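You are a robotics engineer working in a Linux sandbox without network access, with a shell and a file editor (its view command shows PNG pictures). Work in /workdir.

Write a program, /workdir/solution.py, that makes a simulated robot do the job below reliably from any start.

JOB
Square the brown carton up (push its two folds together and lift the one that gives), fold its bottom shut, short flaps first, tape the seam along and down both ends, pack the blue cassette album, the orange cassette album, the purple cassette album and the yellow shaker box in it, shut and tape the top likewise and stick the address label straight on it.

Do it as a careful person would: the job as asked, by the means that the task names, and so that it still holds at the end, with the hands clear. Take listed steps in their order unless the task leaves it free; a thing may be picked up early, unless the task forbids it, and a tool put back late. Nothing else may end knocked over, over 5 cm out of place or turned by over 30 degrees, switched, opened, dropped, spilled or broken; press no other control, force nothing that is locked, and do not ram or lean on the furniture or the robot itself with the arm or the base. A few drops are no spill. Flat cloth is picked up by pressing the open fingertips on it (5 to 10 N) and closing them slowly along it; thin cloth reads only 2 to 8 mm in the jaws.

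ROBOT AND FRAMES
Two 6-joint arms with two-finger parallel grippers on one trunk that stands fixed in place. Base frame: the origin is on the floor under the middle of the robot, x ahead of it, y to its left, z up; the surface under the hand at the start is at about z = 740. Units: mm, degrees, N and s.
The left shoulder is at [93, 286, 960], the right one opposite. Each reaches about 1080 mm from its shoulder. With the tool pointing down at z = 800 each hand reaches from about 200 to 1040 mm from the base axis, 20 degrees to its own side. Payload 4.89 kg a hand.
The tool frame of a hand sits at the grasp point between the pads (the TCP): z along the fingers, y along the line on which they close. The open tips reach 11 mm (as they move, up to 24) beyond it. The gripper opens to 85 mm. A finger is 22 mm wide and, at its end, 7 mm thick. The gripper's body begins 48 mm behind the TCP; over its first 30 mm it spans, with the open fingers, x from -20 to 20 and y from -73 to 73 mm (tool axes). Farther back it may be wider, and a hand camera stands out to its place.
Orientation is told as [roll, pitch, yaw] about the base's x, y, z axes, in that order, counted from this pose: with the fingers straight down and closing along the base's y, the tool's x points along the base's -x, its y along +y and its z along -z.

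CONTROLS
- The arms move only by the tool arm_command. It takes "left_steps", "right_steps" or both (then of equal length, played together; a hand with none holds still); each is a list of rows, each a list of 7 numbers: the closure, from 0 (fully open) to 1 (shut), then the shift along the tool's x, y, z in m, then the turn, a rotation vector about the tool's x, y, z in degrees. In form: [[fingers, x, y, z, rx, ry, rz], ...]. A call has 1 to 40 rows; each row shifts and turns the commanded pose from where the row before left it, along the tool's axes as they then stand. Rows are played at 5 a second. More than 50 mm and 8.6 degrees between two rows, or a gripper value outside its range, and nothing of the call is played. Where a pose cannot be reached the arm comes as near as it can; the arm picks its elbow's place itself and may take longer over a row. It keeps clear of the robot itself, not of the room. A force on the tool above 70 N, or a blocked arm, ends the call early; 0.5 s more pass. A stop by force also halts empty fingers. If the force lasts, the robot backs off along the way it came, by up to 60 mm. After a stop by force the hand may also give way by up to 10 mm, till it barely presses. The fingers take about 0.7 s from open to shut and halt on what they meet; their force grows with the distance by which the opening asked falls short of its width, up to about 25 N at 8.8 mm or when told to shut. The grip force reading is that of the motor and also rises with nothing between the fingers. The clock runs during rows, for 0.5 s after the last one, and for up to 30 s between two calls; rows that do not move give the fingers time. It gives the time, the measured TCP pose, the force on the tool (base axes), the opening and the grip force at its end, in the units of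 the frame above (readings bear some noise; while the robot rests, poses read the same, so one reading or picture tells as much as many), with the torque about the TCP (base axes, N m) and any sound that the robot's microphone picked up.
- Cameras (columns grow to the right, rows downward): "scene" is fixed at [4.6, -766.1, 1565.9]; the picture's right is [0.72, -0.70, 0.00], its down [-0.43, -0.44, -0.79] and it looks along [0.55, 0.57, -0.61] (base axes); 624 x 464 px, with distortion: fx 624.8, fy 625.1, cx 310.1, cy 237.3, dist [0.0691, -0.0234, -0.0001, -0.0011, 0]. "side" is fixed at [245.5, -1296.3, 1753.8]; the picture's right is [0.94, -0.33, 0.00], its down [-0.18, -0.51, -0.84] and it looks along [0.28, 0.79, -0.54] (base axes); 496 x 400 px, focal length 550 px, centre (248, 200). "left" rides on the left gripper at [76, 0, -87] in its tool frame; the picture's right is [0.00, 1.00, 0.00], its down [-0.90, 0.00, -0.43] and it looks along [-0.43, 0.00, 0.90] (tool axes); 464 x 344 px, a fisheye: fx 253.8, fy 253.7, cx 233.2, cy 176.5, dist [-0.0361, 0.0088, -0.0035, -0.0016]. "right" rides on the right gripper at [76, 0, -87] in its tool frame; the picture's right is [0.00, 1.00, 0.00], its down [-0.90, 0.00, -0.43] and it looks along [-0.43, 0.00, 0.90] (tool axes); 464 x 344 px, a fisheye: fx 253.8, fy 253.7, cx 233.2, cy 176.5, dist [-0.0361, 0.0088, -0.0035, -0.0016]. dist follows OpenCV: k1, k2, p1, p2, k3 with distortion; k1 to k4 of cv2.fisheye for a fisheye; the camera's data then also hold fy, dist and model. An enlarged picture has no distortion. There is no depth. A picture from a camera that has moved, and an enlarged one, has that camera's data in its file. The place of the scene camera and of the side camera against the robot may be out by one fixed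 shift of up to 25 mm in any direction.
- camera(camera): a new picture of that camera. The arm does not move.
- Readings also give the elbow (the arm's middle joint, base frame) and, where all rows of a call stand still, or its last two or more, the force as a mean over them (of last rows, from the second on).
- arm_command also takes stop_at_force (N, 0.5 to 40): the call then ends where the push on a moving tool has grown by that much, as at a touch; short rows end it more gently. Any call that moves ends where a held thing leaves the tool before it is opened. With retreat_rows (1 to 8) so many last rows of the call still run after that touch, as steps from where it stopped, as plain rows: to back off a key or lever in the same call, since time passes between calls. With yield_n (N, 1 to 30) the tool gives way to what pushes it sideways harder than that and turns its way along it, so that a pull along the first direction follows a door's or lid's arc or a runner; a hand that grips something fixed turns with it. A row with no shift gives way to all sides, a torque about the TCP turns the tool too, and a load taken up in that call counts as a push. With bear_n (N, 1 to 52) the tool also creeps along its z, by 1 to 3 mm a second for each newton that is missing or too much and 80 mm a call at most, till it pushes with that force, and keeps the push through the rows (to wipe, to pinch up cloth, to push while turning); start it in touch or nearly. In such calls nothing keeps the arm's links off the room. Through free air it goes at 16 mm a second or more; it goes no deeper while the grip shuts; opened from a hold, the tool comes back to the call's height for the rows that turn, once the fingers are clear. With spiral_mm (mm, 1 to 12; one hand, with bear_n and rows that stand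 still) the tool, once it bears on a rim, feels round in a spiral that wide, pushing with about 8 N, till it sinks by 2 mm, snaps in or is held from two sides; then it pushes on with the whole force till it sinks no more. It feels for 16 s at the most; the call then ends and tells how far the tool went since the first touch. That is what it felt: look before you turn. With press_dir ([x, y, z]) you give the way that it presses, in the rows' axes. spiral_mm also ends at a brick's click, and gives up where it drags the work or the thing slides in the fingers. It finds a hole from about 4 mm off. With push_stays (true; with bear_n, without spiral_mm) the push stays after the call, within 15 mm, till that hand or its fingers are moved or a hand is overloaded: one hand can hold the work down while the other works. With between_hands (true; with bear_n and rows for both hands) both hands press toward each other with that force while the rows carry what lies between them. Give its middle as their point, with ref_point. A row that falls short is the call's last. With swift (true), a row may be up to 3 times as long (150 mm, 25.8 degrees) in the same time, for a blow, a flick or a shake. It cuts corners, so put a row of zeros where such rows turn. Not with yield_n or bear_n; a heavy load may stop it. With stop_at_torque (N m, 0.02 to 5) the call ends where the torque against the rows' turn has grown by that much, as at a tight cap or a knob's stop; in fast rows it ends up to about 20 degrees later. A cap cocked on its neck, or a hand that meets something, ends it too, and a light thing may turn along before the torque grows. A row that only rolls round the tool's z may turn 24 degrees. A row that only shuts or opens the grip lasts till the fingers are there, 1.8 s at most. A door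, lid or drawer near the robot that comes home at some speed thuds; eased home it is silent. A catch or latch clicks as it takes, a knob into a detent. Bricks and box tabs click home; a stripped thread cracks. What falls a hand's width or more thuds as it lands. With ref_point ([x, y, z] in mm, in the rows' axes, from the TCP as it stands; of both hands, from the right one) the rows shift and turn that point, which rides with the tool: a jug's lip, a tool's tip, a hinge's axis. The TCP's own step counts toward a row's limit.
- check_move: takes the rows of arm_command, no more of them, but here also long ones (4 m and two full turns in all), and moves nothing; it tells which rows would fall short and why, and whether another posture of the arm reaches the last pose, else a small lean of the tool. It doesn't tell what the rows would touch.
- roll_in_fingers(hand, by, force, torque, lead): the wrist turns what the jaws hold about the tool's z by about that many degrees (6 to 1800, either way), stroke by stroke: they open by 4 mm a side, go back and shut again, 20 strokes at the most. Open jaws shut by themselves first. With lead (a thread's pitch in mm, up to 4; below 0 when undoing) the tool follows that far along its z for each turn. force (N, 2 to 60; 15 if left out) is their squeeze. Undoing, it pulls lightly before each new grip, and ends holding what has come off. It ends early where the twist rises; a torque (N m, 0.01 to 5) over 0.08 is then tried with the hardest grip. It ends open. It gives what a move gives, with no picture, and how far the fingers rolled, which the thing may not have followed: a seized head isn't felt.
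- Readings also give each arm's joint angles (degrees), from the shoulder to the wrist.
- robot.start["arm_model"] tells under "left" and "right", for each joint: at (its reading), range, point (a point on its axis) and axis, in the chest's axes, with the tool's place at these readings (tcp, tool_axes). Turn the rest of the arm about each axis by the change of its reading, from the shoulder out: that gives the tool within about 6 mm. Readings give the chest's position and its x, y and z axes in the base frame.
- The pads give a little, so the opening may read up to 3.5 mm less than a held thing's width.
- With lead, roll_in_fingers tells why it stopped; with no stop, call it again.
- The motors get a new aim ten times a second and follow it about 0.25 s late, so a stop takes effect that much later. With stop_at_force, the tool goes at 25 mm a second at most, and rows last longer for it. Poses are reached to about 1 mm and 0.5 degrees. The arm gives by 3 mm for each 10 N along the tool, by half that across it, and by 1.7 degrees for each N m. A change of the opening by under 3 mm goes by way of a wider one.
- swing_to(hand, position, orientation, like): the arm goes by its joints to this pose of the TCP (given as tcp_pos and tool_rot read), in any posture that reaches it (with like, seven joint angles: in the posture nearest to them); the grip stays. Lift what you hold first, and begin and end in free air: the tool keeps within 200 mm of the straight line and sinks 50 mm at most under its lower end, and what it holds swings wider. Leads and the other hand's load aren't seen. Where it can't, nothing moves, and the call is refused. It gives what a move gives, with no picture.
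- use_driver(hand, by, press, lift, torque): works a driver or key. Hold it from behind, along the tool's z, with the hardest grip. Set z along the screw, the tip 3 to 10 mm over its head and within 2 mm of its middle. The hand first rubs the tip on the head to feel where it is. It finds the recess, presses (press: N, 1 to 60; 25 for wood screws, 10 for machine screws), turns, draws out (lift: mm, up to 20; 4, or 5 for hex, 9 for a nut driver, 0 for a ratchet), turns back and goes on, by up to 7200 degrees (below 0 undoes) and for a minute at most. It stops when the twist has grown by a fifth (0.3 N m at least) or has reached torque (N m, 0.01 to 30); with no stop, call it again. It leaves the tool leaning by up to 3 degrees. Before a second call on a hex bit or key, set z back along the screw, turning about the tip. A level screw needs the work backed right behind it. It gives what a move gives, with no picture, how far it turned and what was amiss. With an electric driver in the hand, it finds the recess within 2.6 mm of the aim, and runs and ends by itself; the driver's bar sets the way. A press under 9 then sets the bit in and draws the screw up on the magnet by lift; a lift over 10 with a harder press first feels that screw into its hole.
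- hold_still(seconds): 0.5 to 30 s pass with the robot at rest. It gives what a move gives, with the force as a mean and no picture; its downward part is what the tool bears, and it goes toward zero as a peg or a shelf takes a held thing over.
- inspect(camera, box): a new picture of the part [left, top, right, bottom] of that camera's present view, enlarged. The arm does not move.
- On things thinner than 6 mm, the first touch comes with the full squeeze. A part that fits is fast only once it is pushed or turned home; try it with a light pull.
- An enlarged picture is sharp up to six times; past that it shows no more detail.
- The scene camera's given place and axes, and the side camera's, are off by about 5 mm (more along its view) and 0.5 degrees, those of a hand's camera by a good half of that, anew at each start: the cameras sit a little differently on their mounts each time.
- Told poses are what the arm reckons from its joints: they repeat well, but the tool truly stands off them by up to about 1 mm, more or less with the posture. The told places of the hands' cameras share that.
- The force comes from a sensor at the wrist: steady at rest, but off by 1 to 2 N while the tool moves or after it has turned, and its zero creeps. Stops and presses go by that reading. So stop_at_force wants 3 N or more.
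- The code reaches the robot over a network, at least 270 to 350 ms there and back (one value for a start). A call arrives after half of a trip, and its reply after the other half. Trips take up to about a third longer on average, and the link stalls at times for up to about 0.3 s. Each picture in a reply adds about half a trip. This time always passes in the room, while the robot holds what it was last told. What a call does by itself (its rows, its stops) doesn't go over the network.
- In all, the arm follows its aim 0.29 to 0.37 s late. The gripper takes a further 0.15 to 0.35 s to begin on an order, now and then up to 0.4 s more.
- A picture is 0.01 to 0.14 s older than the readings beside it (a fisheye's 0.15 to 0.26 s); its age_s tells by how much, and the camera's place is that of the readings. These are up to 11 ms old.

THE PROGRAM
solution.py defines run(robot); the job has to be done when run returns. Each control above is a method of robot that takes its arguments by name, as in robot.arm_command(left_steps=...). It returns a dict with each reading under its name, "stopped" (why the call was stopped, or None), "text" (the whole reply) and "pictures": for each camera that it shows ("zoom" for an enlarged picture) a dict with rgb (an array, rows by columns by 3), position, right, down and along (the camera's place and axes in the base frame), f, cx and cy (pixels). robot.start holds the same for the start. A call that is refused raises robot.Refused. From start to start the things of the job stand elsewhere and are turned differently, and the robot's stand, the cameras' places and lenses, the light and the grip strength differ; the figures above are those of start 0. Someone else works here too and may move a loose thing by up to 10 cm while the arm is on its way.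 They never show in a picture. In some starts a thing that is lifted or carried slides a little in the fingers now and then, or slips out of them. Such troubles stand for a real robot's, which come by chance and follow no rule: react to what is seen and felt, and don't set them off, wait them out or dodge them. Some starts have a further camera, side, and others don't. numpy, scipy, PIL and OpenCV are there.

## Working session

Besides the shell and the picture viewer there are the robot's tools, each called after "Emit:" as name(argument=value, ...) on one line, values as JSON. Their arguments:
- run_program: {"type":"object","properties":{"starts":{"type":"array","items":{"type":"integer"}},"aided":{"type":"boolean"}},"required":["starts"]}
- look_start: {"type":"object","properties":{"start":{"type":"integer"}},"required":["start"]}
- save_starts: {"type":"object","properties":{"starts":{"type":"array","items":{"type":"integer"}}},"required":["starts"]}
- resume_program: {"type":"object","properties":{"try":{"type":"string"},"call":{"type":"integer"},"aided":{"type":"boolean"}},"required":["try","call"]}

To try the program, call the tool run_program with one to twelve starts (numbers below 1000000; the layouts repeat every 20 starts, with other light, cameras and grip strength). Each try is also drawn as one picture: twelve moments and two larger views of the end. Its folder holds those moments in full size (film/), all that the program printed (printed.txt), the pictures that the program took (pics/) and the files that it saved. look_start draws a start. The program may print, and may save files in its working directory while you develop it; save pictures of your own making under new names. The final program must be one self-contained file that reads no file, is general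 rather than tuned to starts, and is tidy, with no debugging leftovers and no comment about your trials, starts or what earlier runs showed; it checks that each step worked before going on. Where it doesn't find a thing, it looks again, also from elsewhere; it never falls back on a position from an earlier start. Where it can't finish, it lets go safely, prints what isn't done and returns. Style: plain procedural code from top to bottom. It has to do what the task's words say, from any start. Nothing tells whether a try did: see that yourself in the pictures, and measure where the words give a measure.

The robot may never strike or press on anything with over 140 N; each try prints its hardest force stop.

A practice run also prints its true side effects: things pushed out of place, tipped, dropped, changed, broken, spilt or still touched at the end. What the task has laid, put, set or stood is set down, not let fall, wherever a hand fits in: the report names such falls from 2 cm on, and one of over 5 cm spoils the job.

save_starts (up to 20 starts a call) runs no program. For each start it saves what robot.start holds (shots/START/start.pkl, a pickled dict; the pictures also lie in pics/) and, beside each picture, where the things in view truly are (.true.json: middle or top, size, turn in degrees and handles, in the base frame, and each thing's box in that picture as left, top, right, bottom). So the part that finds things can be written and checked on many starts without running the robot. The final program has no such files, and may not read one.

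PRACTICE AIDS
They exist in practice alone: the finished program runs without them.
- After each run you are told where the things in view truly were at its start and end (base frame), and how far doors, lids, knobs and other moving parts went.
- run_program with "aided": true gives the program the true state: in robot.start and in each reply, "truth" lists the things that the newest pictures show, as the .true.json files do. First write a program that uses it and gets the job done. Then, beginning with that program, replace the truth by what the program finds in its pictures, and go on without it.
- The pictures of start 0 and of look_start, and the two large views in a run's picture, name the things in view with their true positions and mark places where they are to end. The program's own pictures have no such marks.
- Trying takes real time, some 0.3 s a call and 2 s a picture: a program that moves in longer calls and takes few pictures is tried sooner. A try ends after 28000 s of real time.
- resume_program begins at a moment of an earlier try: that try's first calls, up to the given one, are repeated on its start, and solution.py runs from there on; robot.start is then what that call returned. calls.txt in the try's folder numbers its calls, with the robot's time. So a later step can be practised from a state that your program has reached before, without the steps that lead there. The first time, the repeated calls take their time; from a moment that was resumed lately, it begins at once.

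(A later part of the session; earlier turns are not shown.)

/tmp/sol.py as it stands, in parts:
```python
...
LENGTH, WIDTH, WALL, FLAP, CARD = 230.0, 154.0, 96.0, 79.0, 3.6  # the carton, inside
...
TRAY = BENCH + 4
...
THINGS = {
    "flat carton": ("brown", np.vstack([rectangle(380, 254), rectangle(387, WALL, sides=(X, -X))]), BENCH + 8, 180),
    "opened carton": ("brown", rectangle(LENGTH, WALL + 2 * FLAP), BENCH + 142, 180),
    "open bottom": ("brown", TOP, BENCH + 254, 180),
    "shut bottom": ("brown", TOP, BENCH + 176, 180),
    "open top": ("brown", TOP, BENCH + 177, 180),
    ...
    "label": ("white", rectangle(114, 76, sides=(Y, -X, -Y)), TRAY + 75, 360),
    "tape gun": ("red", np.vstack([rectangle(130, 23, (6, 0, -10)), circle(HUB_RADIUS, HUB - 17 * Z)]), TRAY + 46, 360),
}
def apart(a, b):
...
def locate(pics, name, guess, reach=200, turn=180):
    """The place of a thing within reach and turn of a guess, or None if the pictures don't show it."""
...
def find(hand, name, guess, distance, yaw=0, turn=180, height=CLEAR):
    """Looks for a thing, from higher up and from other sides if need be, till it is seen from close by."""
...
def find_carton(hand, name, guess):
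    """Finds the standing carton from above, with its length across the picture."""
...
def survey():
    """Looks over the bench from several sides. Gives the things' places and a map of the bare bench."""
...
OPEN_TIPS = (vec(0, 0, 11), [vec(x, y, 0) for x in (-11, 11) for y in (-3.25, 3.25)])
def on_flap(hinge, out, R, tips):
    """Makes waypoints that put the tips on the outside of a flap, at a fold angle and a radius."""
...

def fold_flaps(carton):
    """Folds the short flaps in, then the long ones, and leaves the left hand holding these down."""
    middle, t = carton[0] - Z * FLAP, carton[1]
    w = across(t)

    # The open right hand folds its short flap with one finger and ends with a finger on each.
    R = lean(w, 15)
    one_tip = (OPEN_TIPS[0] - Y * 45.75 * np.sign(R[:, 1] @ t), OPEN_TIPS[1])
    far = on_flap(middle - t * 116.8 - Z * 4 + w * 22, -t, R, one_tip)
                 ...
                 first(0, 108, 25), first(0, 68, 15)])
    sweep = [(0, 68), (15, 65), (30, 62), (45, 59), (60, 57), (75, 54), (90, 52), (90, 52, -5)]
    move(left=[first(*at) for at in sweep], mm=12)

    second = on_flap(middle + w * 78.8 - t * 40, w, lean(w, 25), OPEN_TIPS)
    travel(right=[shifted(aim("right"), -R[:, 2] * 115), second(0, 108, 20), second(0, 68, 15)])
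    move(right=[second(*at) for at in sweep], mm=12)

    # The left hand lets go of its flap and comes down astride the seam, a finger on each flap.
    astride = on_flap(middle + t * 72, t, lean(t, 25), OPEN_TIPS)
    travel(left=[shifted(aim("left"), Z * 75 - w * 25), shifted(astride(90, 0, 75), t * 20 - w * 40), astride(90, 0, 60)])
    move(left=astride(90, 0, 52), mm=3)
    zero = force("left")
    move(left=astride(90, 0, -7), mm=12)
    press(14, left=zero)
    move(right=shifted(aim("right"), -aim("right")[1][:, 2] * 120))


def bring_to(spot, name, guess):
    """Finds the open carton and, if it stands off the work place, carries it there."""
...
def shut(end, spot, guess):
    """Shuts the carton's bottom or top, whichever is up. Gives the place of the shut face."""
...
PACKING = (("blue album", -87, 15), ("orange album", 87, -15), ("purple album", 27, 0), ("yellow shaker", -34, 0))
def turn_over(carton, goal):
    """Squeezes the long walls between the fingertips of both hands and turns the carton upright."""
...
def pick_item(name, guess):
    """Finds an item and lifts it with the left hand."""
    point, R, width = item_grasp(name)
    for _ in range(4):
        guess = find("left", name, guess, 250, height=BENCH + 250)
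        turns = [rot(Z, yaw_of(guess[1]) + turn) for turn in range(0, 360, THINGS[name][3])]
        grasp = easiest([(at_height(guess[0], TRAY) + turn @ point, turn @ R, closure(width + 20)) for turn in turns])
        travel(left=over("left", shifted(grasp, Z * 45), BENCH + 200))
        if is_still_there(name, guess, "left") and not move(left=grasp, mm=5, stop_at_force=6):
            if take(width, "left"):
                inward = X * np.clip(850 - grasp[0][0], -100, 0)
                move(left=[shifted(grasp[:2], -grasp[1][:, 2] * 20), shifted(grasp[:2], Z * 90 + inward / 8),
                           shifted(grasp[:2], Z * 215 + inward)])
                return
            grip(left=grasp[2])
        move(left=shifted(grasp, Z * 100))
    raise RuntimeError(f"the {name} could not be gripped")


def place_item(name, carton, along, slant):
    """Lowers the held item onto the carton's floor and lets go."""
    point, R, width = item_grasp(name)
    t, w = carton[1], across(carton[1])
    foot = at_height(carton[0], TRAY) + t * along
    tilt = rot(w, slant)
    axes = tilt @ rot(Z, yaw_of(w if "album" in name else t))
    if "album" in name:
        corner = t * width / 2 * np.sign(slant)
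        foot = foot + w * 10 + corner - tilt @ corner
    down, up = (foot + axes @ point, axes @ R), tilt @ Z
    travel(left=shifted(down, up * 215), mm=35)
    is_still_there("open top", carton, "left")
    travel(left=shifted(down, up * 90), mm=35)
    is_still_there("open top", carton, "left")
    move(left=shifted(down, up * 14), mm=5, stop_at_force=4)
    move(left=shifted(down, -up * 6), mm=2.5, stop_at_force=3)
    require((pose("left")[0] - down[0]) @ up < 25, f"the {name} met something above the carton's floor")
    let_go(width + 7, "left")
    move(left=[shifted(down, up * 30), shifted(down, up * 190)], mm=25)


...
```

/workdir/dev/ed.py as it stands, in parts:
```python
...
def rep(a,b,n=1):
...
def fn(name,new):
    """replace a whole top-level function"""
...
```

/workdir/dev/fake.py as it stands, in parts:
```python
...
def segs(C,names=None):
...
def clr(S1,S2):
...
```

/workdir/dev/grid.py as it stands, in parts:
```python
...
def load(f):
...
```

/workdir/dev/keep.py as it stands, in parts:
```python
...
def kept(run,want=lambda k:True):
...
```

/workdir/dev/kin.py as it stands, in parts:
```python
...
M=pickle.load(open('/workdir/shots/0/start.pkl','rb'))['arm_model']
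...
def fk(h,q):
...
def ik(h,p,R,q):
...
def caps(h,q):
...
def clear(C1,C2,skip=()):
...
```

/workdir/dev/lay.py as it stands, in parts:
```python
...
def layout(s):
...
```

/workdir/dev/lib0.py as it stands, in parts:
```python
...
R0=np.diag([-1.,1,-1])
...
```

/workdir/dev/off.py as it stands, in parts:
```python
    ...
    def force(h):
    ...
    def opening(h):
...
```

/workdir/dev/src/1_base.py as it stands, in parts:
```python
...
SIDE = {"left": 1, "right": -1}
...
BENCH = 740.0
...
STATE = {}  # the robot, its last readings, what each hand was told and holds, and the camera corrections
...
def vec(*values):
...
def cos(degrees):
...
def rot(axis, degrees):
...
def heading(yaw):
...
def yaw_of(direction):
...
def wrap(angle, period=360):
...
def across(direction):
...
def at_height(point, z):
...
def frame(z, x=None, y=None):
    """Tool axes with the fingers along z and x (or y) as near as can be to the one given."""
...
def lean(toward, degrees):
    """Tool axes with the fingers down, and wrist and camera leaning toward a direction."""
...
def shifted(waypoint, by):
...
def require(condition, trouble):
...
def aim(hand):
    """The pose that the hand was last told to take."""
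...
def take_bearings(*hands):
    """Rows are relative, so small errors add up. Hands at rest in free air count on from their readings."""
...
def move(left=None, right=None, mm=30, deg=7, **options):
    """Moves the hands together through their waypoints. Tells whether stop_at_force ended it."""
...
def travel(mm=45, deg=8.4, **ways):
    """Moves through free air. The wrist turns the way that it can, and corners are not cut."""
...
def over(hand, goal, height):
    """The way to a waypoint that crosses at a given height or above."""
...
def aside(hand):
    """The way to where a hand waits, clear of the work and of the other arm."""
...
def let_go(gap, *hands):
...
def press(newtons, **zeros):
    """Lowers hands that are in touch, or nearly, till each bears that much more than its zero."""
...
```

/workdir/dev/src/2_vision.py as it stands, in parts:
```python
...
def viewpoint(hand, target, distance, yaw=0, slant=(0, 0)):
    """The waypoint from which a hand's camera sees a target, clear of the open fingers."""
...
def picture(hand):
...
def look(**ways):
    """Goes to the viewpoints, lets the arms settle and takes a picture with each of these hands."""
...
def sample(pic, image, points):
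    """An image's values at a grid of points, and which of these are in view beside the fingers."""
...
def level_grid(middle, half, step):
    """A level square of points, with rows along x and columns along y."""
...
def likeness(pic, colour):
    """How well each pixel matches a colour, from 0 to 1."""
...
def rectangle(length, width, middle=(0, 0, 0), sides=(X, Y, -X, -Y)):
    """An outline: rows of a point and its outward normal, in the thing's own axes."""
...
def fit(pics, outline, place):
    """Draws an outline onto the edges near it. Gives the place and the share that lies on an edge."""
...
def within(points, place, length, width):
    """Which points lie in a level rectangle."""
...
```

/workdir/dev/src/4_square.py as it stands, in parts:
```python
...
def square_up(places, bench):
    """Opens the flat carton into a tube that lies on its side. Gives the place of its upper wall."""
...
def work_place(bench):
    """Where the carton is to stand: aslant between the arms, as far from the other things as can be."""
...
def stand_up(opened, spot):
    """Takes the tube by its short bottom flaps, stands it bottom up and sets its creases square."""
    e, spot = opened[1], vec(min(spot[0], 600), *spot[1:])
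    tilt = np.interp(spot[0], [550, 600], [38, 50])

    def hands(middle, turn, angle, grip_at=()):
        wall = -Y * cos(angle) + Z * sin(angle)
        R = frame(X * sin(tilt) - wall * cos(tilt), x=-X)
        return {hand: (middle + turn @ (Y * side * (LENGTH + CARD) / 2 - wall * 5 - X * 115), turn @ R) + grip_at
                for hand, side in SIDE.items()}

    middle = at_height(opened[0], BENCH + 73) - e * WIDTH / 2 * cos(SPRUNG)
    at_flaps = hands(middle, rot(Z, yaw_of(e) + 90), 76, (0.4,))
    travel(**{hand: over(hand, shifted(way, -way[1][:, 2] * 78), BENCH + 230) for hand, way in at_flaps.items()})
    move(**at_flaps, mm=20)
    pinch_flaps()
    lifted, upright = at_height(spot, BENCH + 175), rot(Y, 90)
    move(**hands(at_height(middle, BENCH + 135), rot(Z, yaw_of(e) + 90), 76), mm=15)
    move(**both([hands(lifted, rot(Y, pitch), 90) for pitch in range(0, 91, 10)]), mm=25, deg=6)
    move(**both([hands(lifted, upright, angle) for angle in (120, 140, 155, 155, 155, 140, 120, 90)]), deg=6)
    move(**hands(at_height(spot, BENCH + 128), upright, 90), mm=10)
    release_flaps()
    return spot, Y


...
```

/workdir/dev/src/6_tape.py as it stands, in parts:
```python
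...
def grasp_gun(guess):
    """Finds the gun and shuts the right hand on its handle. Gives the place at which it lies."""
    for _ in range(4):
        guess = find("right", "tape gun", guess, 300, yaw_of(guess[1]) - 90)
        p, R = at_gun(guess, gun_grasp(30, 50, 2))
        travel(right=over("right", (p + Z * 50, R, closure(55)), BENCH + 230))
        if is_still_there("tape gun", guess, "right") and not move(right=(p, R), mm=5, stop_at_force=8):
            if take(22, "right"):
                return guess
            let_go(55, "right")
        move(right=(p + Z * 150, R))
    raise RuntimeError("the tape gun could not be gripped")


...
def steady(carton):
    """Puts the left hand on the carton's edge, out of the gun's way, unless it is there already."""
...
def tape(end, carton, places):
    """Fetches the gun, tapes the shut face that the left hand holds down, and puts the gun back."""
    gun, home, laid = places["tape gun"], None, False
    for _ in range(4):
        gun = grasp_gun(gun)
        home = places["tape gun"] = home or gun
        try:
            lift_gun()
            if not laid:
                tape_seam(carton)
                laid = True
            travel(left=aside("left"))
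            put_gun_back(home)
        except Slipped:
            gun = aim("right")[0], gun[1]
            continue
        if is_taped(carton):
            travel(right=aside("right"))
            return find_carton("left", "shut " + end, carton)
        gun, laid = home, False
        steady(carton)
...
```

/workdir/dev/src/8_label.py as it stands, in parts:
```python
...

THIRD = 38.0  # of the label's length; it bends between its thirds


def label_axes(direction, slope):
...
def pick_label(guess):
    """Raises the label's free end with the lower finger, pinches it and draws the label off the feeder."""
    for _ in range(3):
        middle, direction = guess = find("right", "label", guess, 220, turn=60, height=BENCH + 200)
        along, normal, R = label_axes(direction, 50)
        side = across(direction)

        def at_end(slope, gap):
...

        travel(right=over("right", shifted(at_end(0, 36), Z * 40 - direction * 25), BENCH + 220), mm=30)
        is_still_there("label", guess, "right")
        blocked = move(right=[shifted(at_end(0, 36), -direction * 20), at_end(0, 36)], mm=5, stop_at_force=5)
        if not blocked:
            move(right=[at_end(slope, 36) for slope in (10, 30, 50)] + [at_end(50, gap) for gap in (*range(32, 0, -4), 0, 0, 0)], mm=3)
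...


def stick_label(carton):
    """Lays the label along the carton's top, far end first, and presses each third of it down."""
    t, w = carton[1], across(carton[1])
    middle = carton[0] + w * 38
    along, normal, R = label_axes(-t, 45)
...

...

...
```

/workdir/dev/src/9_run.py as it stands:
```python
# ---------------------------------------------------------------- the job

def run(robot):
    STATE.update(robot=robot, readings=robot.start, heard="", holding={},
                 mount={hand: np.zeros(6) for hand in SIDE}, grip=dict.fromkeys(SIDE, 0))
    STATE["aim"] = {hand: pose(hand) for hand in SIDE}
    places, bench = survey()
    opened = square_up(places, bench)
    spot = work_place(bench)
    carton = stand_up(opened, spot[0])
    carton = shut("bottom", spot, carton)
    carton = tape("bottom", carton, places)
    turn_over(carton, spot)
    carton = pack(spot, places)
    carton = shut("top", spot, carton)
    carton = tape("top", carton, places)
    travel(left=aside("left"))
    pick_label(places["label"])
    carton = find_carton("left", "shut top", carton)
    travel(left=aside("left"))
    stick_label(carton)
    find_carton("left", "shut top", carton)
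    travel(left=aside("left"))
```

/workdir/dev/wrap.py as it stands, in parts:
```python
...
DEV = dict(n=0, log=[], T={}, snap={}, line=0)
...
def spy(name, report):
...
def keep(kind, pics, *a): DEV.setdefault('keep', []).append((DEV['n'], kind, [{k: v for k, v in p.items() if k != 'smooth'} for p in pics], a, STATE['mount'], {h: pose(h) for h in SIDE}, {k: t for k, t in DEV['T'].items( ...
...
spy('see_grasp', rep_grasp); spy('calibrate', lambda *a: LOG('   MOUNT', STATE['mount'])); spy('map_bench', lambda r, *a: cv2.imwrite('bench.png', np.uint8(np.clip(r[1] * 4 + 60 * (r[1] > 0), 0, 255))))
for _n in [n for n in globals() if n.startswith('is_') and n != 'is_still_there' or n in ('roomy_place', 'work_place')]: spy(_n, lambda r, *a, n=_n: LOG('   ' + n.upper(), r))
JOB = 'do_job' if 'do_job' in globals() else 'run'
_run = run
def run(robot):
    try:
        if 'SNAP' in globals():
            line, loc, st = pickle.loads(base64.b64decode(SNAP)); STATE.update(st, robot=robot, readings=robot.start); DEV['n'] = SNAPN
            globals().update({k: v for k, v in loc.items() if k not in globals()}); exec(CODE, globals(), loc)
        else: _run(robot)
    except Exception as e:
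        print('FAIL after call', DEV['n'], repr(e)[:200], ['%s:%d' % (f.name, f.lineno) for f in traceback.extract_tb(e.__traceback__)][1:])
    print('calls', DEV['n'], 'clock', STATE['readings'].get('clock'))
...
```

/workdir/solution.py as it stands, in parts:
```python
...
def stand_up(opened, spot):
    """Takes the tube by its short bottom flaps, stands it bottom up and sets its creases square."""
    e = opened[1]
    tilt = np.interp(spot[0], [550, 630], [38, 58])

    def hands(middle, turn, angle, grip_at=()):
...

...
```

```bash
cd /workdir; cat dev/off.py; cat dev/strips.py; nproc; free -g
```

```text
"""offline reach check of dev/src over the layouts: python3 dev/off.py [starts]"""
import sys,glob,warnings,pickle,os; warnings.simplefilter('ignore'); sys.path.insert(0,'/workdir/dev')
import numpy as np, lay, fake, grid, inspect
src=''.join(open(f).read() for f in sorted(glob.glob('/workdir/dev/src/*.py')))
LOW=('arm_command','move','travel','grip','look','call','press','hold_down','stroke','find','find_carton','flag')
def flag(s,kind,val,info=''):
    f=sys._getframe(1)
    while f.f_code.co_name in LOW: f=f.f_back
    k=(f.f_code.co_name,f.f_lineno,kind)
    if k not in s.log or val<s.log[k][0]: s.log[k]=(val,info)
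fake.Fake.flag=flag
def worst(log):
    w={}
    for k,v in log.items():
        if (k[0],k[2]) not in w or v[0]<w[k[0],k[2]][1][0]: w[k[0],k[2]]=(k,v)
    return [x for x in w.values() if not('hits' in x[0][2] and x[1][0]>3)]
def one(s):
    G={}; exec(compile(src,'sol','exec'),G); globals().update({k:v for k,v in G.items() if k[0]!='_'})
    L=lay.layout(s); T=L['T']; c=at_height(L['c'],748); e=heading(L['yaw'])
    def mk(h):
        p=grid.load(f'/workdir/shots/{s}/pics/000_{h}.png'); p.update(hand=h,axes=np.column_stack([p['right'],p['down'],p['along']]),smooth=cv2.GaussianBlur(np.float32(p['rgb'])/255,(0,0),.8)); return p
    STATE['mount']={h:np.zeros(6) for h in SIDE}; pics=[mk('left'),mk('right')]
    lab=T.get('address label'); lab=(vec(*lab['centre']),heading(lab['yaw']+90)) if lab else G['locate'](pics,'label',(c-300*Y,X),300,45)
    E=min(lab[0][0]-110,c[0]-165)
    P={'flat carton':(c,e),'label':lab,'tape gun':(lab[0]-lab[1]*12-across(lab[1])*155,lab[1])}
    boxes=[('feeder',lab[0]+lab[1]*26-38*Z,rot(Z,yaw_of(lab[1])),vec(59,58,37))]
    for k in range(5): boxes.append(('leaflet',vec(E+395+96,c[1],740+26+53*k),np.eye(3),vec(96-19*(k+.5),260,26)))
    for n,t in T.items():
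        if 'album' in n or 'shaker' in n:
            P[n.replace(' cassette','').replace(' box','')]=(vec(*t['centre']),heading(t['yaw'])); boxes.append((n.split()[0],vec(*t['centre']),rot(Z,t['yaw']),vec(*t['size'])/2))
    o=P['orange album']; v=across(o[1])
    for n,k in(('blue album',-74),('purple album',74),('yellow shaker',-152)): P.setdefault(n,(o[0]+v*k,o[1]))
    def bare(pics,g,ring):
        im=np.uint8((g[...,0]>E)&~((g[...,0]>E+395)&(abs(g[...,1]-c[1])<240)))
        for poly in(L['ot'],lay.rect(lab[0]+85*lab[1]-72*across(lab[1]),yaw_of(lab[1]),(340,280))): cv2.fillPoly(im,[np.int32(((poly-g[0,0,:2])/2)[:,::-1].round())],0)
        return im>0
    st={}
    def locate(pics,name,guess,*a):
        if name=='flat carton' and st.get('open'): return None
        p=P.get(name,guess); return at_height(p[0],THINGS[name][2]),p[1]
    def wrapf(n,after):
        f=G[n]
        def g(*a,**k): r=f(*a,**k); after(r,*a); return r
        G[n]=g
    def slid(r,a,b): P['flat carton']=b; st['slide']=((b[0]-a[0])[:2],round(yaw_of(b[1])-yaw_of(a[1])))
    wrapf('slide_flat',slid); wrapf('open_carton',lambda *a:st.update(open=1)); wrapf('work_place',lambda r,*a:st.update(spot=r[0][:2]))
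    def picked(r,n,*a): R.boxes=[b for b in R.boxes if b[0]!=n.split()[0]]
    wrapf('pick_item',picked)
    def force(h):
        f=sys._getframe(1); n=f.f_code.co_name; l=f.f_locals
        if n=='open_carton' and 'zero' in l: return -l['carton'][1]*28*SIDE[h]
        if n=='turn_over' and 'zero' in l: return -across(l['carton'][1])*8*SIDE[h]
        if n=='stroke' and 'zero' in l: return l['out']*7
        return np.zeros(3)
    def opening(h):
        f=sys._getframe(1); n=f.f_code.co_name
        return f.f_locals.get('width') or 4
    G.update(picture=lambda h:None,calibrate=lambda p:0,search=lambda *a:((c,e),1),locate=locate,bare_bench=bare,force=force,opening=opening,press=lambda *a,**k:0,see_grasp=lambda:gun_grasp(30+s%2*13,47,0))
    G.update({k:(lambda *a,**k:True) for k in G if k.startswith('is_') and k!='is_taped'})
    R=fake.Fake(boxes=boxes); R.q={h:np.array(pickle.load(open(f'/workdir/shots/{s}/start.pkl','rb'))[h+'_joint angles'],float) for h in SIDE}; R.cmd={h:fake.fk(h,R.q[h])[:2] for h in SIDE}; R.start=R.reply()
    G['run'](R)
    return f"{s} c{c[:2].round()} {L['yaw']} slide {st.get('slide')} spot {st.get('spot')} t{R.t:.0f} n{R.calls}\n"+''.join('    %s:%d %s %s %s\n'%(*k,*v) for k,v in worst(R.log))
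if __name__=='__main__':
    open('/tmp/sol.py','w').write(src)
    from multiprocessing import Pool
    with Pool(2) as p:
        for r in p.imap(one,[int(a) for a in sys.argv[1:]] or range(20)): print(r,end='',flush=True)
import sys; sys.path.insert(0,'/workdir/dev')
from keep import *
rows=[]
for run in sys.argv[1:]:
    for k in kept(run,lambda k:k[1]=='is_taped'):
        c=locate(k[2],*k[3]) or k[3][1]; m,t=c; w=across(t); ws=np.arange(-60,60.,1)[:,None,None]*w; parts=[]
        for pic,s in zip(k[2],(1,-1)):
            wall=sample(pic,pic['smooth'],m+t*s*119-Z*np.arange(0,95.)[None,:,None]+ws)[0]; wall=wall/np.median(wall[...,0])*.6
            top=sample(pic,pic['smooth'],m+t*s*np.arange(0,119.)[None,:,None]+ws)[0]
            parts.append(np.hstack([top,wall])[:,::s])
        im=np.uint8(np.clip(np.hstack(parts[::-1]),0,1)*255).copy(); cv2.putText(im,run[-11:]+' '+k[3][0],(130,12),0,.4,(0,0,0)); rows.append(np.pad(im,((2,2),(2,2),(0,0))))
while len(rows)%3: rows.append(rows[0]*0)
Image.fromarray(np.vstack([np.hstack(rows[i:i+3]) for i in range(0,len(rows),3)])).save('/tmp/m.png')
2
               total        used        free      shared  buff/cache   available
Mem:               3           0           3           0           0           3
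Swap:              0           0           0
```

```bash
cd /workdir; cat > /tmp/e.py <<'E'
import sys; sys.path.insert(0,'/workdir/dev')
from ed import *
fn('is_taped','''
def tape_contrast(pic, spot, along, w):
    """By how much the tint at a spot of the seam differs from that of the card on either side."""
    offsets = np.arange(-40, 41)
    rgb, _ = sample(pic, np.log(pic["smooth"] + 0.01), spot + np.arange(-4, 5)[:, None, None] * along + offsets[:, None] * w)
    tint = rgb[..., ::2] - rgb[..., 1:2]
    seam, *sides = (np.median(tint[:, part], axis=(0, 1)) for part in (abs(offsets) < 17, offsets > 30, offsets < -30))
    return min(np.linalg.norm(seam - side) for side in sides)


def is_taped(end, carton):
    """Looks whether the tape runs all along the seam and down both ends."""
    middle, t = carton
    views = {}
    for hand, side in SIDE.items():
        slant = (across(t) - t) * 0.45 * side
        views[hand] = over(hand, viewpoint(hand, middle + t * side * 100, 230, yaw_of(t) - 90 * side, slant), middle[2] + 100)
    pics = look(**views)
    middle, t = locate(pics, "shut " + end, carton, 30, 10) or carton
    contrasts = []
    for pic, out in zip(pics, (t, -t)):
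        contrasts += [tape_contrast(pic, middle + out * along, t, across(t)) for along in (10, 50, 90, 106)]
        contrasts += [tape_contrast(pic, middle + out * 119 - Z * depth, Z, across(t)) for depth in (16, 30)]
    return min(contrasts) > 0.05
''')
rep('if is_taped(carton):','if is_taped(end, carton):')
E
python3 /tmp/e.py; cat > /tmp/t.py <<'E'
import sys; sys.path.insert(0,'/workdir/dev')
from keep import *
for run in sys.argv[1:]:
    for k in kept(run,lambda k:k[1]=='is_taped'):
        m,t=locate(k[2],*k[3]) or k[3][1]; c=[]
        for pic,out in zip(k[2],(t,-t)):
            c+=[tape_contrast(pic,m+out*a,t,across(t)) for a in (10,50,90,106)]+[tape_contrast(pic,m+out*119-Z*d,Z,across(t)) for d in (16,30,46)]
        print(run[-7:],k[3][0][5:8],np.int32(np.array(c)*100))
E
cp /tmp/t.py dev/contrast.py; python3 /tmp/t.py runs/045*
```

```text
start20 bot [57 40 17 17 26 21 21 71 67 58 51 11 11 11]
start20 top [59 44 24 22 17 16 19 69 66 56 49 11 12 14]
start24 bot [61 47 26 23 12 11 11 68 63 49 37 12 14 13]
start24 top [60 48 28 23 17 19 17 67 62 48 36 14 15 16]
start27 bot [60 46 26 26 21 17 16 74 70 58 48 13 15 15]
start27 top [63 48 30 28 18 16 14 75 71 58 48 15 15 16]
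start28 bot [ 4  1  1  3  2  1  1  7  0  0  3 13 15 16]
start31 bot [53 42 20 15 17 19 19 70 65 49 39 13 14 14]
start31 top [63 51 30 22 17 18 14 68 64 50 38 14 16 16]
start39 bot [69 57 34 26 21 23 24 69 63 41 27 14 14 13]
start39 top [69 59 38 31  0  0  6 70 60 34 19 15 16 16]
```

```bash
cd /workdir; cat > /tmp/t.py <<'E'
import sys; sys.path.insert(0,'/workdir/dev')
from keep import *
rng=np.random.default_rng(0)
out={}
for run in sys.argv[1:]:
    i=0
    for k in kept(run,lambda k:k[1]=='is_still_there'):
        name,place=k[3][:2]
        if name=='open top':
            i+=1
            if i%2==0: continue
        def test(pl):
            s,q=fit(k[2],THINGS[name][1],pl); return q,apart(s,pl)
        q,d=test(place); f=[]
        for _ in range(12):
            r=rng.uniform(15,100); qq,dd=test((place[0]+heading(rng.uniform(0,360))*r,place[1])); f.append(qq if dd<7 else 0)
        out.setdefault(name,[]).append('%d/%.0f(%d)'%(q*100,d,max(f)*100))
for n,v in out.items(): print(n,*v)
E
python3 /tmp/t.py runs/045*
```

```text
flat carton 18/0(17) 17/4(22) 16/1(12) 16/3(21) 22/2(19) 17/3(33) 16/2(33) 17/3(24) 17/1(16) 16/4(20) 17/2(23) 18/5(23) 17/2(18) 6/0(21) 15/2(18) 16/3(28) 16/5(22) 17/3(21) 17/2(27) 14/3(29) 17/2(26) 13/3(16) 17/2(22) 13/3(17) 16/2(27) 14/3(22) 17/2(21) 12/3(18) 17/1(32) 17/3(16)
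opened carton 52/7(38) 76/11(43) 47/10(35) 74/11(44) 46/10(42) 54/11(32) 35/4(35) 48/3(47) 35/6(35) 45/3(40) 29/3(35) 58/3(60)
tape gun 97/1(59) 97/1(57) 98/0(59) 98/0(35) 97/0(68) 97/1(55) 84/1(61) 96/1(63) 96/0(65) 98/1(63) 97/1(60)
blue album 100/1(78) 100/1(67) 100/1(76) 100/1(70) 100/0(66)
open top 47/3(58) 54/3(47) 51/2(53) 82/5(73) 47/2(57) 52/2(51) 58/1(47) 77/7(58) 47/4(51) 47/2(51) 53/2(54) 71/5(66) 47/2(39) 53/2(53) 54/4(55) 79/11(64) 46/4(51) 47/3(63) 55/3(61) 78/4(52)
orange album 100/1(52) 100/1(85) 100/1(78) 100/0(64) 100/0(69)
purple album 100/1(60) 100/1(83) 100/0(94) 98/0(55) 100/0(53)
yellow shaker 100/0(46) 100/2(51) 100/1(50) 96/0(75) 100/1(69)
label 88/2(57) 89/2(79) 83/0(72) 88/2(56) 85/2(49)
```

```bash
cd /workdir; cat > dev/moved.py <<'E'
import sys,json,glob,pickle,numpy as np
for run in sys.argv[1:]:
    s=int(run.split('start')[1])%20; T={}
    for f in glob.glob(f'shots/{s}/pics/*.true.json'):
        j=json.load(open(f)); j=j if isinstance(j,list) else j.get('things',j)
        for t in j: T[t['name']]=t
    seen={}
    for k in pickle.load(open(run+'/keep.pkl','rb')):
        for n,t in k[6].items():
            if n in T and 'centre' in t and n not in seen and 'wall' not in n and 'flap' not in n:
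                d=np.array(t['centre'])-T[n]['centre']
                if np.linalg.norm(d)>4: seen[n]=(k[0],np.int32(d).tolist())
    print(run[5:],'; '.join(f'{n.split()[0]}{n.split()[-1][:4]}@{v[0]}{v[1]}' for n,v in seen.items() if np.linalg.norm(v[1])<130))
E
python3 dev/moved.py runs/045*
```

```text
045_start20 addresslabe@317[-39, 0, 102]
045_start21 browncart@37[34, -2, 0]
045_start24 browncart@36[78, 26, 0]; addresslabe@333[-40, 2, 103]
045_start26 browncart@36[15, 23, 0]
045_start27 addresslabe@314[-41, -2, 100]
045_start28 browncart@37[20, 32, 0]
045_start31 browncart@35[-79, 23, 0]; addresslabe@338[-39, -1, 103]
045_start37 
045_start39 browncart@50[51, 1, 0]; addresslabe@343[-39, 0, 103]
```

```bash
cd /workdir; cat > /tmp/e.py <<'E'
import sys; sys.path.insert(0,'/workdir/dev')
from ed import *
rep('min(contrasts) > 0.05','min(contrasts) > 0.06')
fn('is_still_there','''
def is_still_there(hand, name, place, before):
    """A last look from where the hand hovers, unless the thing was found at the same place before."""
    if before and apart(place, before) < 3:
        return True
    seen, share = fit([picture(hand)], THINGS[name][1], place)
    return share > (0.9 if "album" in name else 0.8) and apart(seen, place) < 4
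''')
rep('''    for _ in range(4):
        guess = find("right", "tape gun", guess, 300, yaw_of(guess[1]) - 90)
''','''    for again in range(4):
        before, guess = again and guess, find("right", "tape gun", guess, 300, yaw_of(guess[1]) - 90)
''')
rep('is_still_there("tape gun", guess, "right")','is_still_there("right", "tape gun", guess, before)')
rep('''    for _ in range(4):
        guess = find("left", name, guess, 250, height=BENCH + 250)
''','''    for again in range(4):
        before, guess = again and guess, find("left", name, guess, 250, height=BENCH + 250)
''')
rep('is_still_there(name, guess, "left")','is_still_there("left", name, guess, before)')
rep('''    for _ in range(3):
        middle, direction = guess = find("right", "label", guess, 220, turn=60, height=BENCH + 200)
''','''    for again in range(4):
        before, guess = again and guess, find("right", "label", guess, 220, turn=60, height=BENCH + 200)
        middle, direction = guess
''')
rep('''        is_still_there("label", guess, "right")
        blocked = move(right=[shifted(at_end(0, 36), -direction * 20), at_end(0, 36)], mm=5, stop_at_force=5)
''','''        blocked = (not is_still_there("right", "label", guess, before)
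                   or move(right=[shifted(at_end(0, 36), -direction * 20), at_end(0, 36)], mm=5, stop_at_force=5))
''')
rep('''    travel(left=shifted(down, up * 215), mm=35)
    is_still_there("open top", carton, "left")
    travel(left=shifted(down, up * 90), mm=35)
    is_still_there("open top", carton, "left")
''','''    travel(left=[shifted(down, up * 215), shifted(down, up * 90)], mm=35)
''')
# hold_seam
rep('''    # The left hand lets go of its flap and comes down astride the seam, a finger on each flap.
    astride = on_flap(middle + t * 72, t, lean(t, 25), OPEN_TIPS)
    travel(left=[shifted(aim("left"), Z * 75 - w * 25), shifted(astride(90, 0, 75), t * 20 - w * 40), astride(90, 0, 60)])
    move(left=astride(90, 0, 52), mm=3)
    zero = force("left")
    move(left=astride(90, 0, -7), mm=12)
    press(14, left=zero)
''','''    hold_seam((middle + Z * CARD / 2, t))
''')
rep('''mm=12)

    hold_seam(''','''mm=12)
    hold_seam(''')
rep('''def fold_flaps(carton):''','''def hold_seam(carton):
    """Lifts the left hand and brings it down astride the seam, a finger on each long flap."""
    middle, t = carton
    w = across(t)
    astride = on_flap(middle + t * 72 - Z * CARD / 2, t, lean(t, 25), OPEN_TIPS)
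    travel(left=[shifted(aim("left"), Z * 75 - w * 25), shifted(astride(90, 0, 75), t * 20 - w * 40), astride(90, 0, 60)])
    move(left=astride(90, 0, 52), mm=3)
    zero = force("left")
    move(left=astride(90, 0, -7), mm=12)
    press(14, left=zero)


def fold_flaps(carton):''')
rep('''        if is_taped(end, carton):
            travel(right=aside("right"))
            return find_carton("left", "shut " + end, carton)
        gun, laid = home, False
        steady(carton)
''','''        gun, laid = home, is_taped(end, carton)
        travel(right=aside("right"))
        carton = find_carton("left", "shut " + end, carton)
        if laid:
            return carton
        hold_seam(carton)
''')
fn('pack','''
def is_packed(name, carton):
    """Whether the left camera, above the open carton, sees an item in it."""
    pic = picture("left")
    grid = level_grid(at_height(carton[0], TRAY + 60), 140, 2)
    like, seen = sample(pic, likeness(pic, THINGS[name][0]), grid)
    area = 4 * ((like > 0.15) & seen & within(grid, carton, LENGTH, WIDTH)).sum()
    return area


def pack(spot, places):
    carton = bring_to(spot, "open top", spot)
    for name, along, slant in PACKING:
        for _ in range(3):
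            try:
                pick_item(name, places[name])
                place_item(name, carton, along, slant)
                done = True
            except Slipped:
                places[name] = aim("left")[0], X
                done = False
            carton = bring_to(spot, "open top", carton)
            if is_packed(name, carton) and done:
                break
        else:
            raise RuntimeError(f"the {name} is not in the carton")
    return carton
''')
rep('''    "tape gun": ("red",''','''    "stuck label": ("white", rectangle(114, 76), BENCH + 100, 180),
    "tape gun": ("red",''')
open('/workdir/dev/src/9_run.py','w').write('''# ---------------------------------------------------------------- the job

STEPS = ("square the carton up", "fold the bottom shut", "tape the bottom", "pack the four things",
         "fold the top shut", "tape the top", "stick the label on")


def do_job(to_do):
    """Takes the steps in their order and strikes each off the list once it has worked."""
    places, bench = survey()
    opened = square_up(places, bench)
    spot = work_place(bench)
    carton = stand_up(opened, spot[0])
    to_do.pop(0)
    carton = shut("bottom", spot, carton)
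    to_do.pop(0)
    carton = tape("bottom", carton, places)
    to_do.pop(0)
    turn_over(carton, spot)
    carton = pack(spot, places)
    to_do.pop(0)
    carton = shut("top", spot, carton)
    to_do.pop(0)
    carton = tape("top", carton, places)
    to_do.pop(0)
    label(carton, places["label"])
    to_do.pop(0)


def clear_hands():
    """Sets down whatever the hands still hold, opens them and takes them away from the work."""
    take_bearings(*SIDE)
    holding = list(STATE["holding"])
    STATE["holding"].clear()
    if holding:
        move(**{hand: (at_height(aim(hand)[0], BENCH + 20), None) for hand in holding}, mm=10, stop_at_force=8)
    for hand in SIDE:
        let_go(min(85, opening(hand) + 20), hand)
    travel(**{hand: aside(hand) for hand in SIDE})


def run(robot):
    STATE.update(robot=robot, readings=robot.start, heard="", aim={}, holding={},
                 grip=dict.fromkeys(SIDE, 0), mount={hand: np.zeros(6) for hand in SIDE})
    take_bearings(*SIDE)
    to_do = list(STEPS)
    try:
        do_job(to_do)
    except (RuntimeError, robot.Refused) as trouble:
        print(f"Stopped: {trouble}. Not done: {', '.join(to_do)}.")
    try:
        clear_hands()
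    except (RuntimeError, robot.Refused) as trouble:
        print(f"The hands could not be taken clear: {trouble}.")
''')
open('/workdir/dev/src/8_label.py','a').write('''def label(carton, guess):
    travel(left=aside("left"))
    pick_label(guess)
    carton = find_carton("left", "shut top", carton)
    travel(left=aside("left"))
    stick_label(carton)
    carton = find_carton("left", "shut top", carton)
    stuck = find_carton("left", "stuck label", shifted(carton, across(carton[1]) * LABEL_ASIDE))
    require(within(stuck[0], carton, 124, 90) and abs(stuck[1] @ carton[1]) > cos(6), "the label is not straight on the carton")


''')
rep("middle = carton[0] + w * 38","middle = carton[0] + w * LABEL_ASIDE")
rep("bends between its thirds\n","bends between its thirds\nLABEL_ASIDE = 38.0  # from the seam: the middle of a long flap\n")
E
python3 /tmp/e.py
python3 - <<'E'
s=open('/workdir/dev/wrap.py').read()
s=s.replace("if n.startswith('is_') and n != 'is_still_there' or","if n.startswith('is_') or")
s=s.replace("_run = run\n","""_run = run
_job = do_job
def do_job_(to_do):
    try: _job(to_do)
    except Exception as e:
        print('FAIL after call', DEV['n'], ['%s:%d' % (f.name, f.lineno) for f in traceback.extract_tb(e.__traceback__)][1:]); raise
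do_job = do_job_
spy('is_packed', lambda r, *a: keep('packed', [DEV['pic']], *a))
""")
open('/workdir/dev/wrap.py','w').write(s)
s=open('/workdir/dev/off.py').read()
s=s.replace("G.update(picture=lambda h:None,","G.update(tape_contrast=lambda *a:1,picture=lambda h:None,")
open('/workdir/dev/off.py','w').write(s)
E
OMP_NUM_THREADS=1 timeout 560 python3 dev/off.py 8 17 1 5
```

```text
8 c[474.  95.] -86.0 slide (array([-12.,  30.]), 6) spot [550.  70.] t778 n242
    stand_up:724 left self 10 ('upper', 'w2')
    take:243 left self 13 ('upper', 'w2')
    turn_over:1077 left hits leaflet 3 w3
    pick_label:1195 right self 15 ('upper', 'w2')
    stick_label:1217 right jump -38 [-16.  13.   0. 134. 152.  16.  53.]
17 c[519. 101.] -90.0 slide None spot [555.  70.] t759 n236
    stand_up:723 left self 23 ('upper', 'w2')
1 c[481. -78.] -105.0 slide (array([30.,  3.]), 0) spot [550.   0.] t777 n242
5 c[612.  53.] -100.0 slide (array([0., 3.]), -2) spot [630.  50.] t772 n242
```

```bash
cd /workdir; cp dev/src/4_square.py /tmp/4.bak; for t in 32 26; do sed "s/\[550, 600\], \[38, 50\]/[550, 600], [$t, 50]/" /tmp/4.bak > dev/src/4_square.py; echo tilt $t; OMP_NUM_THREADS=1 python3 dev/off.py 8 17 1 | grep -v label; done; cp /tmp/4.bak dev/src/4_square.py; cat dev/fake.py | head -60
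```

```text
tilt 32
8 c[474.  95.] -86.0 slide (array([-12.,  30.]), 6) spot [550.  70.] t778 n242
    stand_up:724 left self 19 ('upper', 'w2')
    take:243 left self 19 ('upper', 'w2')
    turn_over:1077 left hits leaflet 3 w3
17 c[519. 101.] -90.0 slide None spot [555.  70.] t759 n236
1 c[481. -78.] -105.0 slide (array([30.,  3.]), 0) spot [550.   0.] t777 n242
tilt 26
8 c[474.  95.] -86.0 slide (array([-12.,  30.]), 6) spot [550.  70.] t778 n242
    stand_up:730 right joint 4 -51 [545. -47. 983.]
    stand_up:729 right unreachable -1 [ 546.  -50. 1030.]
    stand_up:729 right self 21 ('fore', 'cam')
    let_go:253 right joint 4 -171 [ 442. -328.  773.]
    release_flaps:707 right joint 4 -77 [ 653.   15. 1012.]
    bring_to:819 right joint 4 -139 [ 477.  -68. 1038.]
    carry_by_flaps:742 right joint 4 -116 [ 520. -400. 1090.]
    carry_by_flaps:743 right hits feeder -12 fore
    take:243 right joint 4 -170 [ 445. -328.  775.]
    take:243 right hits feeder -12 fore
    fold_flaps:810 right joint 4 -130 [534. -46. 916.]
    fold_flaps:798 right hits feeder -42 fore
    fold_flaps:798 right hits table -42 fore
    shut:832 right joint 4 -123 [547. -21. 958.]
    shut:832 right hits feeder -40 fore
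    grasp_gun:892 right joint 4 -170 [ 445. -328.  825.]
    grasp_gun:892 right hits table -42 fore
    lift_gun:902 right joint 4 -170 [ 445. -328.  785.]
    lift_gun:903 right hits table -42 fore
    tape_seam:965 right joint 4 -149 [ 452. -319. 1058.]
    carry:963 right joint 4 -135 [382. 159. 975.]
    carry:963 right hits table -42 fore
    tape_seam:968 right hits table -42 fore
    tape_seam:975 right hits feeder -42 fore
    carry:963 right hits feeder -2 fore
    put_gun_back:910 right joint 4 -171 [ 443. -328.  819.]
    put_gun_back:908 right hits table -42 fore
    put_gun_back:908 right hits feeder -42 fore
    put_gun_back:912 right self 22 ('upper', 'w2')
    is_taped:1005 right joint 4 -159 [ 442. -328.  973.]
    tape:1031 right joint 4 -116 [ 520. -400. 1090.]
    turn_over:1077 right joint 4 -147 [493.  -3. 991.]
    turn_over:1067 right hits table -42 fore
    turn_over:1077 left hits leaflet 3 w3
    shut:832 right hits table -26 fore
    grasp_gun:890 right hits feeder -6 fore
    is_taped:1005 right hits table -42 fore
    tape:1031 right hits table -9 fore
    clear_hands:1279 right joint 4 -116 [ 520. -400. 1090.]
17 c[519. 101.] -90.0 slide None spot [555.  70.] t759 n236
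    stand_up:729 right joint 4 -6 [ 551.  -50. 1030.]
    stand_up:729 right self 24 ('fore', 'cam')
1 c[481. -78.] -105.0 slide (array([30.,  3.]), 0) spot [550.   0.] t778 n242
"""offline stand-in: kinematics and clearance only"""
import sys; sys.path.insert(0,'/workdir/dev')
import numpy as np, kin, pickle, inspect
from kin import fk,ik,caps,M,Rot,R2rpy,A,Z
def segs(C,names=None):
    n=names or list(C); return n,np.array([C[k][0] for k in n]),np.array([C[k][1] for k in n]),np.array([C[k][2] for k in n])
def clr(S1,S2):
    n1,a,b,r1=S1; n2,c,d,r2=S2; P=a[:,None]+(b-a)[:,None]*np.linspace(0,1,10)[None,:,None]
    D=P[:,:,None]-c; e=d-c; t=np.clip((D*e).sum(-1)/((e*e).sum(-1)+1e-9),0,1)
    g=np.linalg.norm(D-t[...,None]*e,axis=-1).min(1)-r1[:,None]-r2; i,j=np.unravel_index(g.argmin(),g.shape); return round(g[i,j]),n1[i],n2[j]
ARM=['base','upper','elbow','fore','w1','w2','w3']; HAND=['palm','fing','cam','box']
class Fake:
    class Refused(Exception): pass
    def __init__(s,q=None,boxes=()):
        s.q={h:np.array((q or {}).get(h,M[h]['at']),float) for h in M}; s.cmd={h:fk(h,s.q[h])[:2] for h in M}; s.g={h:0 for h in M}; s.t=0; s.log={}; s.boxes=list(boxes); s.calls=0
        s.start=s.reply()
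    def reply(s):
        r={'clock':s.t,'stopped':None,'text':'','pictures':{},'truth':[],'arm_model':M}
        for h in M: r|={h+'_tcp_pos':list(s.cmd[h][0]),h+'_tool_rot':list(R2rpy(s.cmd[h][1])),h+'_force':[0,0,0],h+'_torque':[0,0,0],h+'_opening':85.3*(1-s.g[h]),h+'_grasp_force':0,h+'_joint angles':list(s.q[h])}
        return r
    def flag(s,kind,val,info=''):
        fr=[f for f in inspect.stack(0)[2:] if f.function not in('arm_command','move','go','travel','grip','<module>','at','play','glide','touch')][0]
        k=(fr.function,fr.lineno,kind)
        if k not in s.log or val<s.log[k][0]: s.log[k]=(val,info)
    def arm_command(s,left_steps=None,right_steps=None,**kw):
        W={h:w for h,w in(('left',left_steps),('right',right_steps)) if w}; n=len(next(iter(W.values()))); s.t+=n*.2+.9; s.calls+=1
        for i in range(n):
            for h,w in W.items():
                r=np.array(w[i]); assert np.linalg.norm(r[1:4])<=.05 and np.linalg.norm(r[4:])<=8.6 and 0<=r[0]<=1,r
                p,R=s.cmd[h]; s.cmd[h]=(p+R@r[1:4]*1000,R@Rot.from_rotvec(np.radians(r[4:])).as_matrix()); s.g[h]=r[0]
                q,ok=ik(h,*s.cmd[h],s.q[h]); rg=np.array(M[h]['range']); m=np.minimum(q-rg[:,0],rg[:,1]-q); m[2]=99; m[3]=min(q[3]-12,rg[3,1]-q[3])
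                if not ok: s.flag(h+' unreachable',-1,s.cmd[h][0].round()); continue
                if m.min()<0: s.flag(h+' joint %d'%(m.argmin()+1),round(m.min()),s.cmd[h][0].round())
                if np.abs(q-s.q[h]).max()>30: s.flag(h+' jump',-round(np.abs(q-s.q[h]).max()),q.round())
                s.q[h]=q
            if i%2 and i<n-1: continue
            C={h:caps(h,s.q[h]) for h in M}
            c=clr(segs(C['left'],ARM),segs(C['right'],ARM))
            if c[0]<48: s.flag('arms',c[0],c[1:])
            c=clr(segs(C['left']),segs(C['right']))
            if c[0]<8: s.flag('hands',c[0],c[1:])
            for h in W:
                c=min(clr(segs(C[h],['base','upper']),segs(C[h],['w1','w2','w3','palm','cam'])),clr(segs(C[h],['fore']),segs(C[h],['w3','palm','cam','fing'])))
                if c[0]<25: s.flag(h+' self',c[0],c[1:])
                nm,a,b,r=segs(C[h],['fore','w1','w2','w3','palm','cam','box']); P=a[:,None]+(b-a)[:,None]*np.linspace(0,1,8)[None,:,None]
                for name,cen,Rb,half in s.boxes+[('table',A(1100,0,700),np.eye(3),A(800,2000,40))]:
                    g=np.linalg.norm(np.maximum(np.abs((P-cen)@Rb)-half,0),axis=-1).min(1)-r
                    if g.min()<8: s.flag(h+' hits '+name,round(g.min()),nm[g.argmin()])
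        return s.reply()
    def hold_still(s,seconds): s.t+=seconds; return s.reply()
    def camera(s,camera): r=s.reply(); r['pictures']={camera:None}; return r
    def report(s):
        for k,v in s.log.items(): print('  FLAG',*k,*v)
        print('  time %.0f calls %d'%(s.t,s.calls))
```

View /workdir/shots/8/pics/000_scene.png

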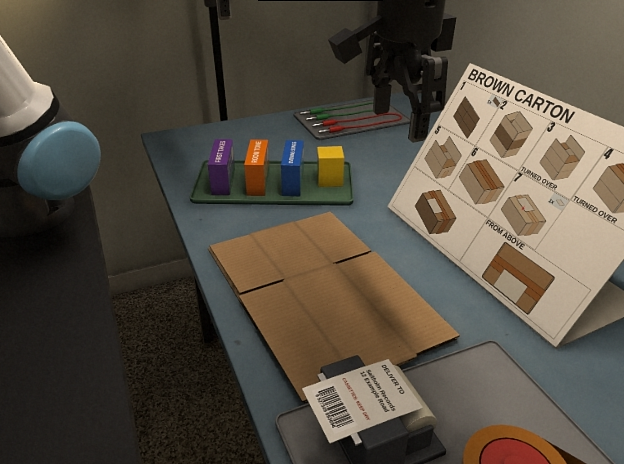

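```bash
cd /workdir; cat > /tmp/e.py <<'E'
import sys; sys.path.insert(0,'/workdir/dev')
from ed import *
rep('''    e, spot = opened[1], vec(min(spot[0], 600), *spot[1:])
    tilt = np.interp(spot[0], [550, 600], [38, 50])
''','''    e = opened[1]
    tilt = np.interp(spot[0], [510, 600], [28, 50])
''')
rep('stand_up(opened, spot[0])','stand_up(opened, vec(np.clip(bench[2] + 195, 510, 600), spot[0][1], BENCH))')
E
python3 /tmp/e.py; OMP_NUM_THREADS=1 python3 dev/off.py 8 17 1 6
cat > /tmp/t.py <<'E'
import sys; sys.path.insert(0,'/workdir/dev')
from keep import *
import lay,fake
from fake import *
for s in range(20):
    T=lay.layout(s)['T']; l=T.get('address label')
    if l: print(s,np.int32(l['centre'][:2]),round(l['yaw']+90),end='; ')
print()
l=lay.layout(8)['T']['address label']; m,d=vec(*l['centre']),heading(l['yaw']+90)
for slope in (40,50,60,70):
  o=[]
  for gam in (40,50,60,70,80):
    tilt=rot(across(d),slope); along,normal=tilt@d,tilt@Z; R=frame(tilt@rot(Z,gam)@d,y=normal)
    p=m-d*57+along*12-across(d)*14-R[:,2]*24+normal*18-d*20
    q=np.array(M['right']['at'],float); p0,R0=fk('right',q)[:2]; tv=Rotation.from_matrix(R0.T@R).as_rotvec()
    for f in np.linspace(0,1,30): q,ok=ik('right',p0+(p-p0)*f,R0@Rotation.from_rotvec(tv*f).as_matrix(),q)
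    C=caps('right',q); o.append((gam,clr(segs(C,['base','upper']),segs(C,['w1','w2','w3','palm','cam']))[0],np.int32(p-242*R[:,2]).tolist()))
  print(slope,o)
print(q)
E
python3 /tmp/t.py
```

```text
8 c[474.  95.] -86.0 slide (array([-12.,  30.]), 6) spot [550.  70.] t777 n242
    turn_over:1077 left hits leaflet 3 w3
    pick_label:1195 right self 15 ('upper', 'w2')
    stick_label:1217 right jump -38 [-16.  13.   0. 134. 152.  16.  53.]
17 c[519. 101.] -90.0 slide None spot [555.  70.] t759 n236
1 c[481. -78.] -105.0 slide (array([30.,  3.]), 0) spot [550.   0.] t777 n242
6 c[630. -51.] -82.0 slide (array([ 3., 27.]), -4) spot [630.   0.] t774 n242
0 [ 624 -338] 0; 1 [ 420 -386] -3; 2 [ 558 -251] 3; 3 [ 616 -229] 1; 4 [ 560 -272] -2; 5 [ 552 -242] 1; 6 [ 572 -324] 2; 7 [ 637 -171] 1; 8 [ 407 -173] 0; 9 [ 469 -247] -5; 10 [ 576 -169] 0; 11 [ 475 -221] 2; 12 [ 507 -328] -2; 13 [ 432 -219] -3; 14 [ 614 -344] 0; 15 [ 508 -260] -2; 16 [ 505 -219] 2; 17 [ 474 -188] 0; 18 [ 603 -275] 2; 19 [ 415 -183] 0; 
40 [(40, -91, [194, -357, 956]), (50, -93, [219, -390, 934]), (60, -60, [248, -417, 910]), (70, 8, [281, -436, 883]), (80, 70, [315, -448, 854])]
50 [(40, -96, [220, -357, 977]), (50, -82, [241, -390, 952]), (60, -45, [266, -417, 923]), (70, 16, [293, -436, 891]), (80, 72, [321, -448, 856])]
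60 [(40, -70, [249, -357, 994]), (50, -61, [266, -390, 965]), (60, -24, [285, -417, 932]), (70, 26, [306, -436, 896]), (80, 76, [328, -448, 857])]
70 [(40, -33, [281, -357, 1005]), (50, -26, [292, -390, 974]), (60, 1, [305, -417, 938]), (70, 38, [319, -436, 899]), (80, 81, [335, -448, 857])]
[-35.   25.5   0.  150.3 103.3  32.8  -5.4]
```

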